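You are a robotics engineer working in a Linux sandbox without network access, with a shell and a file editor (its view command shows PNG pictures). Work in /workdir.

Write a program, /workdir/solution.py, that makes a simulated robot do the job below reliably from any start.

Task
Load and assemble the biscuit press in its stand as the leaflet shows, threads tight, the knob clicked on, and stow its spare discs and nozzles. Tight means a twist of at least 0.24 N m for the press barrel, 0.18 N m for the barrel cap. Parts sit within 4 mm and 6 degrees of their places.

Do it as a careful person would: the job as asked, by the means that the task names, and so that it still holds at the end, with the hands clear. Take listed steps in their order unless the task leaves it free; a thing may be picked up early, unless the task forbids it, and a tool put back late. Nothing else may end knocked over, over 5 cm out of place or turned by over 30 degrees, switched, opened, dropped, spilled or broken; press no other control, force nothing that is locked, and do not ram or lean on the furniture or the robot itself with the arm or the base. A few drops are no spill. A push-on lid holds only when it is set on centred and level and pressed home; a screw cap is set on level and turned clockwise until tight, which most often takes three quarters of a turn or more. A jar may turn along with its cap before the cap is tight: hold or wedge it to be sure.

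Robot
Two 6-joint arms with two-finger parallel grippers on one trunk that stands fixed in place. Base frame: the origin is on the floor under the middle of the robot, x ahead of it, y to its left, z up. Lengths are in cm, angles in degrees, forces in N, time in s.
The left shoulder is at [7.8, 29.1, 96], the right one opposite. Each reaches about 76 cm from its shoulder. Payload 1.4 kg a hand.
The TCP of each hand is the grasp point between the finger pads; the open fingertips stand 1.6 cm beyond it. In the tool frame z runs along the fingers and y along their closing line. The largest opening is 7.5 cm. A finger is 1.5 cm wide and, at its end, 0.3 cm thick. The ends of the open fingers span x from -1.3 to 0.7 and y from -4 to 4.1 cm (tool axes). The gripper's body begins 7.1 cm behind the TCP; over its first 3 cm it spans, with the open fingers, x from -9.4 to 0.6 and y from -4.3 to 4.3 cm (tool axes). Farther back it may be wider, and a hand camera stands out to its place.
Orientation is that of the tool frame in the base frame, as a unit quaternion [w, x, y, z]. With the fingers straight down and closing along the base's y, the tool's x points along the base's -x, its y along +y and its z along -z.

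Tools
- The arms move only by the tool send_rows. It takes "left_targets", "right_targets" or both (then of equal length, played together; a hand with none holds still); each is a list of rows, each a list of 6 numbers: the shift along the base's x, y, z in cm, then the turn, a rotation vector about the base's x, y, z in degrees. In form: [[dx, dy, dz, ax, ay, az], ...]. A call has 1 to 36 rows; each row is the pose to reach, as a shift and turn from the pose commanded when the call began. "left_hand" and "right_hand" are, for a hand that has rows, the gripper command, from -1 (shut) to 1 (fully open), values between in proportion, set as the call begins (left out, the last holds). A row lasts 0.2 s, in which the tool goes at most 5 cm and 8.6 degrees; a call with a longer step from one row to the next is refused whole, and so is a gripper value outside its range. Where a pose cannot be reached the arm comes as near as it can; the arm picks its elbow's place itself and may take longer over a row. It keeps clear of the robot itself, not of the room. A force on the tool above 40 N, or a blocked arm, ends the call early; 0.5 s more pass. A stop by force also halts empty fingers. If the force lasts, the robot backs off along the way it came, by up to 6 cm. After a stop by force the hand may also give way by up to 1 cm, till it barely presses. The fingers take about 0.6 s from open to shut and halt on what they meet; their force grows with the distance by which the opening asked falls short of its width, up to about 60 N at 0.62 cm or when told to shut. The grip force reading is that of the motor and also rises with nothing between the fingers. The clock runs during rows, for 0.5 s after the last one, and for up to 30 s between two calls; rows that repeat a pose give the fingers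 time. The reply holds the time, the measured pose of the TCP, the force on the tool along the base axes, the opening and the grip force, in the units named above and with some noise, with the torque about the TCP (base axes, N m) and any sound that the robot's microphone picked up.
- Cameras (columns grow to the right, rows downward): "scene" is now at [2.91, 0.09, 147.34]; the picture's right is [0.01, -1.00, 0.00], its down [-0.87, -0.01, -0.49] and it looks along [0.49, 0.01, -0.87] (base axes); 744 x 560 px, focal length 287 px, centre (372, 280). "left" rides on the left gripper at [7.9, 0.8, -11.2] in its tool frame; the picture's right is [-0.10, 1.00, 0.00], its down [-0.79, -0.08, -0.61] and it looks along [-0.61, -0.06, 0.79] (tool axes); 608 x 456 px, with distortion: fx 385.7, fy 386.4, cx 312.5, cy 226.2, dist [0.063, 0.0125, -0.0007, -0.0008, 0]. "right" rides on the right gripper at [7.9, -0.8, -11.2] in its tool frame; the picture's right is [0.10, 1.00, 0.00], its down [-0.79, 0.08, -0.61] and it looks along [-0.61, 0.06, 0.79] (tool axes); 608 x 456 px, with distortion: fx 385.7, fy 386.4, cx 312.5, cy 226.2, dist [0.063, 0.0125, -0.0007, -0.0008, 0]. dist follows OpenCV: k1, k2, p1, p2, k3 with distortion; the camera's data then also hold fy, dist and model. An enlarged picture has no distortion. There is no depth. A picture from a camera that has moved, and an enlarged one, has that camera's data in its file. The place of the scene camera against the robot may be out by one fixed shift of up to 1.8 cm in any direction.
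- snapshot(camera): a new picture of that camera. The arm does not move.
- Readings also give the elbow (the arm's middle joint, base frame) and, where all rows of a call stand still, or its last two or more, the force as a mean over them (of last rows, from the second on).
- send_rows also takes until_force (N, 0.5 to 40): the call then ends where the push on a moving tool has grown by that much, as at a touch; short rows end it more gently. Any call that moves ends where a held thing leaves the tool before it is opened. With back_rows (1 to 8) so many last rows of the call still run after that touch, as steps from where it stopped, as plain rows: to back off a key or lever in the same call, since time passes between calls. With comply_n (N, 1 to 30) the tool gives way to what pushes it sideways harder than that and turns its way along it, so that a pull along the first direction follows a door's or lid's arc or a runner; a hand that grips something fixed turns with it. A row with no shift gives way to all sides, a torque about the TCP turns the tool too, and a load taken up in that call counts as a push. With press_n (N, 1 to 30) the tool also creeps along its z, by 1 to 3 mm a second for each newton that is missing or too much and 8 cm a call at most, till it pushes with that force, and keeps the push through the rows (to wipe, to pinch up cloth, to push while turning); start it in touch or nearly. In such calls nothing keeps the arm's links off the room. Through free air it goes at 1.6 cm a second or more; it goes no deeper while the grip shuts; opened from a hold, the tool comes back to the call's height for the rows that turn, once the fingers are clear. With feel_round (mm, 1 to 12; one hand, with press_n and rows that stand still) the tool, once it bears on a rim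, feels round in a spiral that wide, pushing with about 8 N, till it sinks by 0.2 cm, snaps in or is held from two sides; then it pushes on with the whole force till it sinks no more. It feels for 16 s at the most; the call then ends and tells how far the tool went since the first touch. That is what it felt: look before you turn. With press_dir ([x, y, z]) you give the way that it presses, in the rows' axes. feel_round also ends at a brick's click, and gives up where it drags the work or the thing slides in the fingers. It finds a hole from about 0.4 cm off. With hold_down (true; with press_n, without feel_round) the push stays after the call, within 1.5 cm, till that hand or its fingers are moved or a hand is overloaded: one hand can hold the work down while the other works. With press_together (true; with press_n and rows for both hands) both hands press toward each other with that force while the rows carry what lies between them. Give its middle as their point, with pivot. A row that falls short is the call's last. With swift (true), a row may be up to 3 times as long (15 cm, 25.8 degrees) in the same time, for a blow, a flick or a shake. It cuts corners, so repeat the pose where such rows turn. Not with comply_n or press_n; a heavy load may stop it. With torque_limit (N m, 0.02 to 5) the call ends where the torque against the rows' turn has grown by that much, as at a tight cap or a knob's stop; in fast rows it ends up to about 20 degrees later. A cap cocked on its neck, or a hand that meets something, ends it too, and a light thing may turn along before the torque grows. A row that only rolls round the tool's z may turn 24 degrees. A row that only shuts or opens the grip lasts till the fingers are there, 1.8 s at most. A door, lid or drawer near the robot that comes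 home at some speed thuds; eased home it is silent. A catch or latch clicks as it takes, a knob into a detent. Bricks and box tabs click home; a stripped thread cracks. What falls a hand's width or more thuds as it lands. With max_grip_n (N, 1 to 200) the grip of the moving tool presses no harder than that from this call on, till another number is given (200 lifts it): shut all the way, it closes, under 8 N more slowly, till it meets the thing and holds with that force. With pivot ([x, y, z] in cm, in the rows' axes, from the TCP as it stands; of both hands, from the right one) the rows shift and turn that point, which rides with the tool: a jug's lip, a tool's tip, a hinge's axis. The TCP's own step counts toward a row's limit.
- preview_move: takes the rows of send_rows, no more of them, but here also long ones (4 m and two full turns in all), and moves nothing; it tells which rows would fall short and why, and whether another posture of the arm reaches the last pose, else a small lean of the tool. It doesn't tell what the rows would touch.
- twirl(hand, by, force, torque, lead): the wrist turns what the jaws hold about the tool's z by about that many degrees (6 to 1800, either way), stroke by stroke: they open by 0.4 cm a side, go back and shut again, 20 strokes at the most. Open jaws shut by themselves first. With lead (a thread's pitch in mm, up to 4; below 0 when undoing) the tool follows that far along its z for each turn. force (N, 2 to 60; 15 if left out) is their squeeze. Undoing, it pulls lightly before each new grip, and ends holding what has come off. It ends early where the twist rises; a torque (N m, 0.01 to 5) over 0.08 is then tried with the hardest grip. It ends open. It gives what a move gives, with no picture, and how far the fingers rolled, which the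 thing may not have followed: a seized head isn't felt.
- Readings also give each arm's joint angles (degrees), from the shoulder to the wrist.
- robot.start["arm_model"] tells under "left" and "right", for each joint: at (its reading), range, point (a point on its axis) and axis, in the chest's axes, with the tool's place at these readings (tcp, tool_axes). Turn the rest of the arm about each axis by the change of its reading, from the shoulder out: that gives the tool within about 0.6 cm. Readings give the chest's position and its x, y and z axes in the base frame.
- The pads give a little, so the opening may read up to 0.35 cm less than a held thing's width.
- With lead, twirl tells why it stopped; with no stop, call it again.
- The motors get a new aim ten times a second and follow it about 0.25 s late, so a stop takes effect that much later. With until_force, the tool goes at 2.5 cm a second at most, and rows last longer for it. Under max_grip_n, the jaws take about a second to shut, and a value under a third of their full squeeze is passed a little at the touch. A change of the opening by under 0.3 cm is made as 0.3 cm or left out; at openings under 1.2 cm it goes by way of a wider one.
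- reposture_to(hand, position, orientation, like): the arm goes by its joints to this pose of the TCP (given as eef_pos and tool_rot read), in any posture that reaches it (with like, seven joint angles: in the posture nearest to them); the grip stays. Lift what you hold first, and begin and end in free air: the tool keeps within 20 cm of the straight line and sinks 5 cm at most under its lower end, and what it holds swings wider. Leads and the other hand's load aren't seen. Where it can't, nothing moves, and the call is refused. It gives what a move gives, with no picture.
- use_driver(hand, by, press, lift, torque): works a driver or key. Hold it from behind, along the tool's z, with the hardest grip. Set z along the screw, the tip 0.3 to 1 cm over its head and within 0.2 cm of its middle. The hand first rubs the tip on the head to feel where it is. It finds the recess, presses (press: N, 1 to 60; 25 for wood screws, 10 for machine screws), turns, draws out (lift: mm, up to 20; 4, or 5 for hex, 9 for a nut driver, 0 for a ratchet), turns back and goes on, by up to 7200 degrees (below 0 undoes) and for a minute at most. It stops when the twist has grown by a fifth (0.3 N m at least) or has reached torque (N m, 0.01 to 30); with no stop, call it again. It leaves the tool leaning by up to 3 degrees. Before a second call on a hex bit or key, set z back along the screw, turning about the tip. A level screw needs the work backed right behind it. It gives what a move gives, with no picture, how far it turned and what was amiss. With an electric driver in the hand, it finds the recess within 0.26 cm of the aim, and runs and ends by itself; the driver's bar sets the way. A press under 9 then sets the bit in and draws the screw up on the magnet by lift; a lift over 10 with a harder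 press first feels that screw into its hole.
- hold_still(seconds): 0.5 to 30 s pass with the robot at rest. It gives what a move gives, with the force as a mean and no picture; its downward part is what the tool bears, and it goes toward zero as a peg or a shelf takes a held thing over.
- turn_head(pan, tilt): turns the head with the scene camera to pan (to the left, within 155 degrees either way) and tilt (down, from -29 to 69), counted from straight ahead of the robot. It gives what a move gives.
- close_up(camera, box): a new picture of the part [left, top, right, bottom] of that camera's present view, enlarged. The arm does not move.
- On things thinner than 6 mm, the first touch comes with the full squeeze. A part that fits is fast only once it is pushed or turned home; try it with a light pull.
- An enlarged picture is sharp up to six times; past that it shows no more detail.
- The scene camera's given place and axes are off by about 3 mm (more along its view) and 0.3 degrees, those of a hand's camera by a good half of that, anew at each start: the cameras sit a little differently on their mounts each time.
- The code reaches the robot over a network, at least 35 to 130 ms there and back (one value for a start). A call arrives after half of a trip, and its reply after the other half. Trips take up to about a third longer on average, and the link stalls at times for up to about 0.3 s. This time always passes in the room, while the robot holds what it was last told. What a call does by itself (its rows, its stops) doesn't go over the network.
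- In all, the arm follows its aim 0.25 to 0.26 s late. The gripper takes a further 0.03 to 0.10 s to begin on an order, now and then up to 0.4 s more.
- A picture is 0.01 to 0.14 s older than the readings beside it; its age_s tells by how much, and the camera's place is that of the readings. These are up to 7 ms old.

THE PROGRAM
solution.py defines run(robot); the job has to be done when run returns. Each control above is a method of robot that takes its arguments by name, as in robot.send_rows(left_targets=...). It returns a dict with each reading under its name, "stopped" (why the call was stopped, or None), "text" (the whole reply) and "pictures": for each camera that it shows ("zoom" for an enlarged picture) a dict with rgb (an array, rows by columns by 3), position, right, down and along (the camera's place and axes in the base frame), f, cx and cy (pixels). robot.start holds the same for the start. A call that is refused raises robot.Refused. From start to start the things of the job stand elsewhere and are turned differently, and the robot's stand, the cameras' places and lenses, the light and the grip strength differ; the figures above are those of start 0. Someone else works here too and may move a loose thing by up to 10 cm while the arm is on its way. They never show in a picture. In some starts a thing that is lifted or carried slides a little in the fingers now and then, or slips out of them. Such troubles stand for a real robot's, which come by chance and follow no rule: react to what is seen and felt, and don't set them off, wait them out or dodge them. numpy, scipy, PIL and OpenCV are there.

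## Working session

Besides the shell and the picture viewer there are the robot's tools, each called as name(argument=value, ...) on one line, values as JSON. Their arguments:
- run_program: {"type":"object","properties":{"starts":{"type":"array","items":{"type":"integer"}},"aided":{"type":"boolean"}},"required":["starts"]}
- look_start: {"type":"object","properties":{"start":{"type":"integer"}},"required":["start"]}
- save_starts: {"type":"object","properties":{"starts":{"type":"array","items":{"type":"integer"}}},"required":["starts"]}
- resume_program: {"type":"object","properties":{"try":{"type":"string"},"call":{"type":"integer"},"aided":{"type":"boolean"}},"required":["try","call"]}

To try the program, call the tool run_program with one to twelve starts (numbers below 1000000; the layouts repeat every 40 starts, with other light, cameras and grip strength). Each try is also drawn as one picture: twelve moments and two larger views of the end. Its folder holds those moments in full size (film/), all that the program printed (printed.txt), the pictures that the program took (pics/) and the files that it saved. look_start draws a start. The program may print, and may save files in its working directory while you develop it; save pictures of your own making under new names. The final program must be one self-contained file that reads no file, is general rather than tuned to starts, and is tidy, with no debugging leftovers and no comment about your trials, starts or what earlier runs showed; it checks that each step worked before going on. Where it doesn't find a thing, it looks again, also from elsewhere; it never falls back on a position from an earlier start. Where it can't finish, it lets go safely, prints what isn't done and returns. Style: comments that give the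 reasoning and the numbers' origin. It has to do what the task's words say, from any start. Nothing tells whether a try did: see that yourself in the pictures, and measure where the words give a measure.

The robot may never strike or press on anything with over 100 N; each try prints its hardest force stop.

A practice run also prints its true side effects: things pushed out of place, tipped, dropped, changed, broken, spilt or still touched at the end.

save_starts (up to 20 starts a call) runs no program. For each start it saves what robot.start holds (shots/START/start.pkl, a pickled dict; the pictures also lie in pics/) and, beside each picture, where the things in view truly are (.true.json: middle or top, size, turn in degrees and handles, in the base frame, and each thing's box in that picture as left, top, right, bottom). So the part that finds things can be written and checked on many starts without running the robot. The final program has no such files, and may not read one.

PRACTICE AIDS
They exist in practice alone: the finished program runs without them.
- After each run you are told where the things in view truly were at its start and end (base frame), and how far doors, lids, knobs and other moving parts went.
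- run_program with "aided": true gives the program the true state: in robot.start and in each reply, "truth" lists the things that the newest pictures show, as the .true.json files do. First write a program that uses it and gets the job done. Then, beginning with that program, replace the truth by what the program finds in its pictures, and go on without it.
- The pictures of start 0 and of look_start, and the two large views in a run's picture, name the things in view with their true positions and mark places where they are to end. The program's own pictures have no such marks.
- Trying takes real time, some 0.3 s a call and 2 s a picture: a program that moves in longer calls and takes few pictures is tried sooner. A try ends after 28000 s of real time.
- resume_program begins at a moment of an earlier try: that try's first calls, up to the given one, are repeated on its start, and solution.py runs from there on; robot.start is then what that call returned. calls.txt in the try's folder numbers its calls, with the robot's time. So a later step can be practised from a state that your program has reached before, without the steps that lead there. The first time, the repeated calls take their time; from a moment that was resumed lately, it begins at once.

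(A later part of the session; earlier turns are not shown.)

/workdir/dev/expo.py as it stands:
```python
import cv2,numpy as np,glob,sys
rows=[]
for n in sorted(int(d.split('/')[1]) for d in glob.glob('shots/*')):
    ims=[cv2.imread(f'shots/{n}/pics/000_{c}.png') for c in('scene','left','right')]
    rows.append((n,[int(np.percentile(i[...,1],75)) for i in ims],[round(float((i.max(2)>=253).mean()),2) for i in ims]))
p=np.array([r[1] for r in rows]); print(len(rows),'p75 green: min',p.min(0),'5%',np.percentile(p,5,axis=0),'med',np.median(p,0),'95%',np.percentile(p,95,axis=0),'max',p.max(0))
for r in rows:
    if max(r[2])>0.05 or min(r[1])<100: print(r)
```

save_starts(starts=[160,161,162,163,164,165,166,167,168,169,170,171,172,173,174,175,176,177,178,179])

```text
shots/160: start.pkl, pics/000_scene.true.json, pics/000_right.true.json, pics/000_left.true.json
shots/161: start.pkl, pics/000_scene.true.json, pics/000_right.true.json, pics/000_left.true.json
shots/162: start.pkl, pics/000_scene.true.json, pics/000_right.true.json, pics/000_left.true.json
shots/163: start.pkl, pics/000_scene.true.json, pics/000_right.true.json, pics/000_left.true.json
shots/164: start.pkl, pics/000_scene.true.json, pics/000_right.true.json, pics/000_left.true.json
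shots/165: start.pkl, pics/000_scene.true.json, pics/000_right.true.json, pics/000_left.true.json
shots/166: start.pkl, pics/000_scene.true.json, pics/000_right.true.json, pics/000_left.true.json
shots/167: start.pkl, pics/000_scene.true.json, pics/000_right.true.json, pics/000_left.true.json
shots/168: start.pkl, pics/000_scene.true.json, pics/000_right.true.json, pics/000_left.true.json
shots/169: start.pkl, pics/000_scene.true.json, pics/000_right.true.json, pics/000_left.true.json
shots/170: start.pkl, pics/000_scene.true.json, pics/000_right.true.json, pics/000_left.true.json
shots/171: start.pkl, pics/000_scene.true.json, pics/000_right.true.json, pics/000_left.true.json
shots/172: start.pkl, pics/000_scene.true.json, pics/000_right.true.json, pics/000_left.true.json
shots/173: start.pkl, pics/000_scene.true.json, pics/000_right.true.json, pics/000_left.true.json
shots/174: start.pkl, pics/000_scene.true.json, pics/000_right.true.json, pics/000_left.true.json
shots/175: start.pkl, pics/000_scene.true.json, pics/000_right.true.json, pics/000_left.true.json
shots/176: start.pkl, pics/000_scene.true.json, pics/000_right.true.json, pics/000_left.true.json
shots/177: start.pkl, pics/000_scene.true.json, pics/000_right.true.json, pics/000_left.true.json
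shots/178: start.pkl, pics/000_scene.true.json, pics/000_right.true.json, pics/000_left.true.json
shots/179: start.pkl, pics/000_scene.true.json, pics/000_right.true.json, pics/000_left.true.json
```

```bash
cd /workdir; python3 dev/expo.py
```

```text
120 p75 green: min [139 129 121] 5% [151.95 138.   134.95] med [176.  165.5 161. ] 95% [204.05 200.   193.05] max [255 210 227]
(0, [210, 174, 140], [0.06, 0.0, 0.0])
(4, [247, 185, 201], [0.26, 0.03, 0.04])
(18, [193, 204, 191], [0.02, 0.06, 0.05])
(21, [191, 204, 194], [0.01, 0.06, 0.01])
(22, [188, 181, 221], [0.0, 0.0, 0.08])
(24, [200, 200, 185], [0.02, 0.07, 0.02])
(34, [182, 205, 170], [0.0, 0.06, 0.01])
(50, [255, 167, 197], [0.62, 0.0, 0.07])
(120, [196, 196, 167], [0.03, 0.06, 0.0])
(128, [148, 173, 227], [0.0, 0.01, 0.1])
(133, [185, 210, 193], [0.0, 0.06, 0.04])
(134, [192, 209, 153], [0.04, 0.09, 0.0])
(148, [184, 189, 180], [0.05, 0.03, 0.06])
```

```bash
cd /workdir; wc -l src/*; cat dev/mk.sh; cat src/j_job.py
```

```text
   102 src/a_geometry.py
   111 src/b_shapes.py
   325 src/c_vision.py
   167 src/d_parts.py
   245 src/e_arm.py
   181 src/f_plan.py
   130 src/g_survey.py
   299 src/h_world.py
   285 src/i_handle.py
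   428 src/j_job.py
  2273 total
#!/bin/bash
# usage: mk.sh [dev file]  -> solution.py
cd /workdir; cat src/[a-z]_*.py > solution.py
for f in "$@"; do cat $f >> solution.py; done
python3 -c "compile(open('/workdir/solution.py').read(),'s','exec')"

# ---------------------------------------------------------------------------
# The job.
# ---------------------------------------------------------------------------

PUSH = 12.0     # N. The loose stand turns along at 0.2 N m; pushed down like this it holds 0.7 N m.
STRIDE = 10.0   # degrees between two looks at the twist, which grows by 0.04 N m a degree once a thread is home


class Step:
    """One picture of the leaflet. seat: the part's place in the stand's frame; short: how far above that the
    hand ends its way down; entry: how much higher again the part is clear of what it goes into;
    twist: what a thread is tightened to, in N m."""

    def __init__(self, name, seat, short, entry, receiver=None, twist=0.0, click=False, rim=None, slack=0.4):
        self.name, self.seat, self.short, self.entry = name, seat, short, entry
        self.receiver, self.twist, self.click, self.rim, self.slack = receiver, twist, click, rim or entry, slack
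        self.set_on = lifted(seat, short) if twist or click else seat       # where it rests before it is made fast


STEPS = [
    Step("ring", pose((*SOCKET, BOARD)), 0, 0.6, slack=0.3),
    Step("red disc", pose((*SOCKET, 2.6)), 1.4, 0, "ring"),
    Step("barrel", pose((*SOCKET, 3.0)), 0.6, 0.2, "ring", twist=0.48),
    Step("dough", pose((*SOCKET, 3.0)), 8.0, 2.0, "barrel", slack=0.8),
    Step("plunger", pose((*SOCKET, 8.0)), 0, 5.0, "barrel", slack=2),
    Step("cap", pose((*SOCKET, 12.05)), 0.6, 4.55, "plunger", twist=0.36, rim=3.4, slack=0.8),
    Step("knob", pose((*SOCKET, 16.05)), 0.3, 0.85, "plunger", click=True, slack=0.45),
    Step("blue disc", on_edge(*SLOTS[0], BOARD), 0.7, 0.9, slack=0.5),
    Step("yellow disc", on_edge(*SLOTS[1], BOARD), 0.7, 0.9, slack=0.5),
    Step("first nozzle", pose((*PEGS[0], BOARD)), 0, 1.2),
    Step("second nozzle", pose((*PEGS[1], BOARD)), 0, 1.2)]


def clockwise(T, degrees):
    return T @ upright((0, 0, 0), -np.asarray(degrees, float))


class Job(Handler):
    def turning_range(self, part, at):
        """The arm, the grip at the start of a stroke and the stroke's length with which a part is best turned."""
        grips, costs, _ = rim_grips(part, 30)
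        costs = costs + (angle_from_down(grips[:, :3, 2]) / 31) ** 2       # a tilted hand has to swing round as it turns
        turns, options = np.arange(0, 360, STRIDE), []
        for arm in self.arms:
            each = self.grip_costs(arm, clockwise(at, turns), grips, part.width + 1.2, HOVER, self.room.bodies(part))
            for count in range(3, 19):
                total = costs + np.mean([np.roll(each, -k, 0) for k in range(count + 1)], axis=0) + 30 / count
                first, grip = np.unravel_index(total.argmin(), total.shape)
                options.append((total.min(), arm, clockwise(pose(), turns[first]) @ grips[grip], count * STRIDE))
        cost, *choice = min(options, key=lambda option: option[0])
        if not np.isfinite(cost):
            raise Failure(f"no hand has room to turn the {part.name}")
        return choice

    def stroke(self, arm, at, grip, length, twist, idle, felt):
        """Turns what the hand grips by up to length degrees, pushing down: in one go while the thread runs free,
        then bit by bit. idle collects what the twist reads on a free thread. Returns the angle and the twist at the end."""
        turned, stopped = 0.0, False
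        while turned < length and felt < twist:
            further = min(turned + (STRIDE / 4 if felt > 0.12 else STRIDE if stopped or felt > 0.06 else length), length)
            path = arm.solve(clockwise(at, np.linspace(turned, further, max(int((further - turned) / 5), 3) + 1)) @ grip)
            try:
                arm.bear_down(path, PUSH, **{"torque_limit": 0.3} if further - turned > STRIDE else {})
            except Stopped:
                if further - turned <= STRIDE:
                    raise
                turned, stopped = max(-wrap(heading((inv(at) @ arm.tool() @ inv(grip))[:3, 0]) + 90) + 90, 0), True
                continue
            turned, stopped, reading = further, False, arm.read("moment")[2]
            felt = reading - np.median(idle)
            if felt < 0.12:
                idle.append(reading)
        return turned, felt

    def screw(self, step, part):
        """Turns a part that sits on its thread until it is tight, taking a new grip for each stroke."""
        def place():
            return self.stand.pose @ lifted(step.seat, step.short / 2)
        part.seat = lifted(step.seat, step.short / 2)
        arm, grip, length = self.turning_range(part, place())
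        arm.set_fingers(part.width + 1.2)
        self.bring(arm, lifted(place() @ grip, HOVER))
        self.sight_work(arm, part)
        arm.settle(lifted(place() @ grip, 2), tolerance=(0.15, 0.4))
        arm.line(place() @ grip, 0.6)
        total, idle, felt = 0.0, [0.07], 0.0
        while felt < step.twist:
            if total > 1800:
                raise Failure(f"the {part.name} does not take its thread")
            if total:
                arm.follow(arm.solve(clockwise(place(), np.linspace(length, 0, int(length / 7) + 2)[1:]) @ grip))
            self.sight_work(arm, part)
            arm.settle(place() @ grip, tolerance=(0.1, 0.2))
            arm.set_fingers(0, 45)
            turned, felt = self.stroke(arm, place(), grip, length, step.twist, idle, felt)
            total += turned
            arm.play([arm.rest(arm.joints)] * 2)
            arm.set_fingers(part.width + 1.2, 45)
        arm.line(lifted(arm.tool(), HOVER), 0.8)
        self.check(arm, part, step.seat)

    def side_grips(self, back=0.0, up=0.0):
        """Tool poses all round the rod, in the 2.5 cm between cap and knob, with the fingers' slanted edges
        flat on the cap and their upper corners 0.65 cm past the rod's axis; or so far back and up from there."""
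        cap, R = self.parts["cap"], about(2, np.arange(0, 360, 5)) @ about(1, 54) @ DOWN
        return pose(cap.pose[:3, 3] + Z * (cap.height + up) - R @ TIP_CORNERS[0] - (0.15 + back) * unit(R[:, :, 2] * (1, 1, 0)), R)

    def pushes(self, up):
        """Tool poses, leaning by up to 45 degrees, with the lowest corner of the shut fingertips so far above the knob."""
        knob = self.parts["knob"]
        leans = [(a, b, 0) for a in range(-45, 46, 15) for b in range(-45, 46, 15) if np.hypot(a, b) <= 45]
        R = (about(2, np.arange(0, 360, 15))[:, None] @ rot(leans) @ DOWN).reshape(-1, 3, 3)
        corners = np.array([R @ corner for corner in TIP_CORNERS])
        return pose(apply(knob.pose, Z * knob.height) + up * Z - corners[corners[..., 2].argmin(0), np.arange(len(R))], R)

    def share_out(self):
        """Which arm holds the rod with which side grip, and which pushes the knob with which push."""
        room, options = self.room, []
        others = room.bodies(*(self.parts[name] for name in ("cap", "plunger", "knob")))
        for holder, pusher in (self.arms, self.arms[::-1]):
            holds = sum(room.cost(holder, T, hand_balls(3), others, 2) for T in (self.side_grips(), self.side_grips(4, 1.5)))
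            for grip in np.flatnonzero(np.isfinite(holds))[::2]:
                room.busy = {holder: arm_balls(holder, holder.solve(self.side_grips()[grip, None]), hand_balls(0.7))}
                costs = sum(room.cost(pusher, self.pushes(up), hand_balls(0), room.bodies(self.parts["knob"]), 4) for up in (0, 3))
                fine = np.isfinite(costs)
                costs[fine] += [holds[grip] + (angle_from_down(T[:3, 2]) / 25) ** 2 + (25 / pusher.hardest_push(pusher.solve(T))) ** 8
                                for T in self.pushes(0)[fine]]
                options.append((costs.min(), holder, grip, pusher, costs.argmin()))
        room.busy = {}
        cost, *choice = min(options, key=lambda option: option[0], default=[np.inf])
        if not np.isfinite(cost):
            raise Failure("the hands cannot both get at the knob")
        return choice

    def clamp_rod(self, arm, grip):
        """Pinches the rod with the fingers resting on the cap. A push on the knob then goes into the cap, not the dough."""
        arm.set_fingers(3)
        self.bring(arm, self.side_grips(4, 1.5)[grip])
        for opening, back, up in ((3, 2.5, 0.5), (3, 0, 0.4), (1.5, 0, 0.3)):
            arm.set_fingers(opening)
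            picture = self.picture(arm.name)
            self.sight_stand(arm, picture)
            self.sight(arm, picture, self.parts["cap"], spread(0.05, 0.3), 0.4)
            arm.settle(self.side_grips(back, up)[grip], tolerance=(0.1, 0.2))
        self.lower(arm, self.side_grips(0, -0.15)[grip])
        arm.set_fingers(0)
        if arm.opening < 0.3:
            raise Failure("the fingers missed the rod")

    def push_knob(self, arm, push):
        """Pushes on the knob with the shut fingertips, harder and harder. Tells whether it was heard to snap on."""
        arm.set_fingers(0, 20)
        self.bring(arm, self.pushes(3)[push])
        self.sight_work(arm, self.parts["knob"])
        arm.settle(self.pushes(1)[push], tolerance=(0.15, 0.3))
        self.lower(arm, self.pushes(-0.3)[push])
        q = arm.joints
        forces = np.linspace(8, min(arm.hardest_push(q), 34), 7)        # it takes about 19 N
        snapped = any("snap" in arm.bear_down([q, q], force)["text"] for force in forces)
        arm.play([arm.rest(q)] * 2)
        return snapped

    def click_on(self):
        holder, grip, pusher, push = self.share_out()
        try:
            self.clamp_rod(holder, grip)
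            self.keep_still(holder)
            snapped = self.push_knob(pusher, push)
        finally:
            self.back_off(pusher)
            self.park(pusher)
            self.room.busy = {}
            if norm(step_between(holder.tool(), self.side_grips()[grip])[:3]) < 4:      # it has to come out sideways
                holder.set_fingers(3)
                holder.line(lifted(holder.tool(), 0.4))
                holder.line(self.side_grips(4, 1.5)[grip], 0.8)
        if not snapped:
            raise Failure("the knob did not snap on")

    def take(self, step, part):
        """Picks a part up in a grip that suits its place, if need be after moving it to a better spot."""
        for _ in range(5):
            target = self.stand.pose @ lifted(step.seat, step.short + 0.4 * (step.entry == 0))
            for choice in self.grip_choices(part, part.pose, target):
                grasp = self.plan(part, part.pose, [target], step.entry + HOVER, choice)
                if grasp:
                    self.pick(part, grasp)
                    return grasp, inv(target) @ grasp.target
            self.stage(part, target, step.entry + HOVER)
        raise Failure(f"no hand can take the {part.name} to its place")

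    def insert(self, arm, step, goal):
        """Lowers the load into its place; where it sticks, it is lifted out and aimed anew, a little to one side."""
        for count in range(5):
            goal = self.aim(arm, goal, step.entry + 0.8, self.parts.get(step.receiver))
            left = self.lower(arm, pose(spiral(count, 0.05)) @ self.stand.pose @ goal @ inv(arm.hold), step.rim, 0.08 + 0.015 * count)
            if step.entry <= 2:     # over so short a way a part may just have slid or tipped between the pads
                if not self.gauge(arm)[1] and step.name == "dough":
                    raise Failure("the dough has tipped in the fingers")
                left = (arm.load.pose - self.stand.pose @ goal)[2, 3]
            if left < step.slack:
                return goal
            arm.line(lifted(arm.tool(), step.entry + 1.5 - left), 0.5)
        raise Failure(f"the {step.name} does not go in")

    def set_on_thread(self, arm, goal):
        """Lowers the barrel until its thread catches. That happens a mere 0.2 cm below the ring's rim, too little
        to go by. A light pull tells for sure, for the ring then comes along."""
        ring = self.parts["ring"]

        def ring_height():
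            picture, _ = self.gauge(arm)
            return track(picture, ring, spread((0.07, 0.07, 0.4), 0.3), neighbours(picture, ring, self.in_view(arm)), 0.4).pose[2, 3]
        goal = self.aim(arm, goal, 1.3, ring)
        at_rest = ring_height()
        for hop in range(10):
            target = pose(spiral(hop, 0.07)) @ self.stand.pose @ goal
            arm.settle(lifted(target, 0.7 if hop else 1.3) @ inv(arm.hold), arm.hold[:3, 3], (0.08, 0.3))
            self.lower(arm, lifted(target, -1) @ inv(arm.hold))
            touching = arm.joints
            arm.settle(lifted(arm.tool(), 0.5), arm.hold[:3, 3], (0.3, 0.1))        # the socket is 0.6 cm deep
            if ring_height() > at_rest + 0.2:
                self.lower(arm, lifted(arm.tool(touching), -0.2))
                return
            # The camera tells best in which direction the barrel's foot lies; the touch tells how far off.
            sight, tool = arm.hold[:3, 3] - arm.mount[:3, 3], arm.tool(touching)
            arm.hold = pose(sight * (target[2, 3] + 0.2 - (tool @ arm.hold)[2, 3]) / (tool[2, :3] @ sight)) @ arm.hold
        raise Failure("the barrel does not find its thread")

    def set_on_rod(self, arm, goal):
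        """Lowers the knob over the rod's end. The dough gives way under the plunger, so the hand gets down whether
        it has hit the hole or not; but a miss pushes back with 3 to 5 N at the full depth, a hit with 1 N at most."""
        for hop in range(12):
            if hop % 4 == 0:
                goal = self.aim(arm, goal, 1.65, self.parts["plunger"])
            target = pose(spiral(hop, 0.08)) @ self.stand.pose @ goal
            arm.settle(lifted(target, 1.25) @ inv(arm.hold), arm.hold[:3, 3], (0.06, 0.2))
            left = self.lower(arm, lifted(target, -0.15) @ inv(arm.hold))
            if arm.support() + 4 * max(left, 0) < 2.1 + 0.07 * hop:       # a hand that stops higher feels less
                return
            arm.line(lifted(arm.tool(), 1.6 - left), 0.5)
        raise Failure("the knob does not find the rod")

    def put(self, step):
        part = self.parts[step.name]
        if part.name == "red disc" and norm(part.middle - self.parts["ring"].middle) < 1.5:
            return self.check(self.nudge(part), part, step.seat)
        grasp, turn = self.take(step, part)
        arm, goal = grasp.arm, lifted(step.seat, step.short) @ turn
        if part.name == "barrel":
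            self.set_on_thread(arm, goal)
        elif part.name == "knob":
            self.set_on_rod(arm, goal)
        elif part.name == "red disc":       # it is dropped in, with the lower corners of the fingertips just above the rim
            corner = apply(goal @ grasp.grip, TIP_CORNERS)[:, 2].min()
            goal = self.insert(arm, step, lifted(goal, max(step.seat[2, 3] + step.short + 0.05 - corner, 0)))
            arm.settle(self.stand.pose @ goal @ inv(arm.hold), arm.hold[:3, 3], (0.05, 0.3))
        else:
            self.insert(arm, step, goal)
        self.release(arm, grasp.width + 0.8, HOVER)
        self.check(arm, part, step.set_on @ turn)

    def sight_dropped(self, arm, picture, disc):
        """The pose of a disc dropped into the ring: flat, or hanging with one edge on the rim and the other in the hole.
        Deep shade blurs its edges there, so it is the red area that decides."""
        ring, view = self.parts["ring"], inv(picture.pose)
        others = [body for body in neighbours(picture, ring, self.in_view(arm)) if body is not disc]
        at = Fit(picture, ring, spread(0.1, 0.3), others).slide(0.4).refine().pose
        outline = picture.pixel(apply(at, ring.corners))
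        grid = np.stack(np.meshgrid(*np.linspace(outline.min(0), outline.max(0), 60).T), -1)
        red = cv2.morphologyEx((sample(picture.likeness("red"), grid) > 0.6).astype(np.uint8), cv2.MORPH_OPEN, np.ones((3, 3), np.uint8))
        if not red.any():
            return None
        red, rays = cv2.fillConvexPoly(red, cv2.convexHull(cv2.findNonZero(red)), 1).ravel() > 0, picture.rays(grid)
        behind = cast([(ring.solids, view @ at)] + [(body.solids, view @ body.pose) for body in others], rays)[0]

        def overlap(T):
            shown = cast([(disc.solids, view @ T)], rays)[0] < behind
            return (shown & red).sum() / (shown | red).sum()
        flat = [pose((shift, 0, 0.4)) for shift in (0, 0.08)]
        hanging = [pose((shift, 0, 1.1), about(1, -21)) @ pose(-0.2 * Z) for shift in (0.15, 0.35)]
        best = max((at @ upright((0, 0, 0), a) @ T for a in range(0, 360, 30) for T in flat + hanging), key=overlap)
        return best if overlap(best) > 0.75 else None

    def sight_seated(self, arm, picture, part):
        """Fits a part in its seat and returns its pose, or None if it is not seen there."""
        if part.name == "red disc":
            return self.sight_dropped(arm, picture, part)
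        if part.name == "dough":        # the barrel's wall blurs its edges; its colour shows through the barrel's mouth
            return part.pose if Fit(picture, part, EXACT, neighbours(picture, part, self.in_view(arm))).colour_share(0) > 0.72 else None
        lean = 1.5 if part.name in ("plunger", "knob") else 3       # the barrel and the rod leave these little play
        return part.pose if self.sight(arm, picture, part, spread(0.25, lean), 0.6) else None

    def check(self, arm, part, seat):
        """Makes sure that a part sits in a seat; what one look doubts, two more decide. No seat lets a part lean
        by over 5 degrees, and a look may add 3 to that."""
        part.seat, seen = seat, None
        self.move_with_stand()
        self.bring(arm, self.look_out(arm, arm.tool(), seat, part))
        near = self.nearer(part.middle)
        further = self.views(near, part.middle, 28, 2, slant=0) if part.name == "dough" else self.views(near, part.middle, 24, 2)
        for arm, picture in zip((arm, near, near), chain([self.picture(arm.name)], further)):
            if not self.sight_stand(arm, picture):
                continue
            expected, found = part.pose, self.sight_seated(arm, picture, part)
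            self.move_with_stand()
            if found is not None:
                seen, off = found, inv(expected) @ found
                lean = abs(wrap(angle(off[:3, 2], Z), 180 if part.two_sided else 360))
                shift = apply(off, Z * part.height / 2) - Z * part.height / 2
                if norm(shift * (1, 1, 0.5 if part.name == "barrel" else 1)) < 0.4 and lean < 8:      # clear walls show their height poorly
                    part.leads, part.ghost = [], None
                    return
        if part.name == "red disc" and seen is not None:
            part.pose, part.leads, part.ghost = seen, [], None
        else:
            part.leads, part.ghost = part.leads + [part.middle], Body(part.solids, part.pose)
        part.seat, part.done = None, False
        raise Failure(f"the {part.name} is not seen in its place")

    def nudge(self, disc):
        """Pushes a disc that hangs on the ring's rim into the ring, by closing the fingers just above that rim."""
        ring = self.parts["ring"]
        R = about(2, heading(disc.pose[:3, 2]) + np.array([[90], [-90]])) @ about(1, np.arange(-30, 31, 10)) @ DOWN

        def tools(up):
            return pose(apply(ring.pose, Z * ring.height) + (up + 0.69 * np.abs(R[..., 2, :1])) * Z - R @ TIP, R).reshape(-1, 4, 4)
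        costs = np.array([self.room.cost(arm, tools(0.1), hand_balls(6.4), self.room.bodies(disc, ring)) for arm in self.arms])
        side, k = np.unravel_index((costs + (angle_from_down(tools(0)[:, :3, 2]) / 22) ** 2).argmin(), costs.shape)
        arm = self.arms[side]
        arm.set_fingers(6.4)
        self.bring(arm, tools(HOVER)[k])
        for up in (1.5, 0.1):
            self.sight_work(arm, ring)
            arm.settle(tools(up)[k], tolerance=(0.1, 0.1))
        arm.set_fingers(3.4, 10)
        arm.set_fingers(6.4, 10)
        arm.line(tools(HOVER)[k], 0.8)
        return arm

    def back_off(self, arm):
        """Lifts a hand until it is clear of all things."""
        for _ in range(4):
            if self.room.clearance(arm, arm.joints[None], self.balls(arm), self.room.bodies())[0] < 2:
                arm.line(drawn_up(arm.tool(), 2), 0.8)

    def free_hands(self):
        """Puts back what a hand still holds, lets go of all else, and lifts the hands clear."""
        self.room.busy = {}
        for arm in self.arms:
            arm.play([arm.rest(arm.joints)] * 4)
            part = arm.load
            if arm.has_lost_load:
                part.leads.append(np.r_[(arm.tool() @ arm.hold)[:2, 3], self.room.table + 2])
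                arm.load, part.held, part.pose = None, False, None
                arm.line(drawn_up(arm.tool(), 5))       # it may have landed on end right between the fingers
            elif part:
                self.back_off(arm)
                self.set_down(arm, arm.taken_from)
            elif arm.read("finger_force") > 2:
                arm.set_fingers(min(arm.opening + 1.5, FULL_OPENING))
            self.back_off(arm)

    def recover(self, step):
        """After a mishap: frees the hands, and finds out anew where the parts of this step are."""
        part, holder = self.parts[step.name], max(self.arms, key=lambda arm: norm(arm.joints - PARKED))
        self.free_hands()
        self.look_round()
        if part.seat is not None or any(norm((place - (self.stand.pose @ step.seat)[:3, 3])[:2]) < 4 for place in part.leads):
            with suppress(Failure):
                self.check(holder, part, step.set_on if part.seat is None else part.seat)
        before = STEPS[STEPS.index(step) - 1]       # the one part that no later one hides or locks in
        receiver = self.parts[before.name]
        if part.seat is None and before.name == step.receiver and not before.twist and receiver.seat is not None:
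            with suppress(Failure):
                self.check(holder, receiver, receiver.seat)

    def carry_out(self, step):
        part = self.parts[step.name]
        for arm in self.arms:
            arm.reset_aim()
        self.find_missing()     # all of them, for the arms can keep clear only of what is known
        if part.pose is None:
            raise Failure(f"the {part.name} is nowhere to be seen")
        if part.seat is None:
            self.put(step)
        if step.twist:
            self.screw(step, part)
        if step.click:
            self.click_on()
        part.done = True

    def to_do(self):
        return [step for step in STEPS if not self.parts[step.name].done]

    def work(self):
        """Does the leaflet's first open step, again and again, until none is left or one keeps going wrong."""
        mishaps, failed = Counter(), None
        while self.to_do():
            try:
                if failed:
                    self.recover(failed)
                failed = None
                self.carry_out(self.to_do()[0])
            except Failure as failure:
                failed = failed or self.to_do()[0]
                mishaps[failed] += 1
                print(f"At the {failed.name}: {failure}.")
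                if mishaps[failed] == 6:
                    return


def run(robot):
    job = Job(robot)
    for task in (job.survey, job.work):
        try:
            task()
        except Failure as failure:
            print(f"Stopped because {failure}.")
            break
    try:
        job.free_hands()
        for arm in job.arms:
            job.park(arm)
    except Failure as failure:
        print(f"The hands are not clear: {failure}.")
    print(f"Not done: {', '.join(step.name for step in job.to_do())}." if job.to_do() else "The press is assembled.")
```

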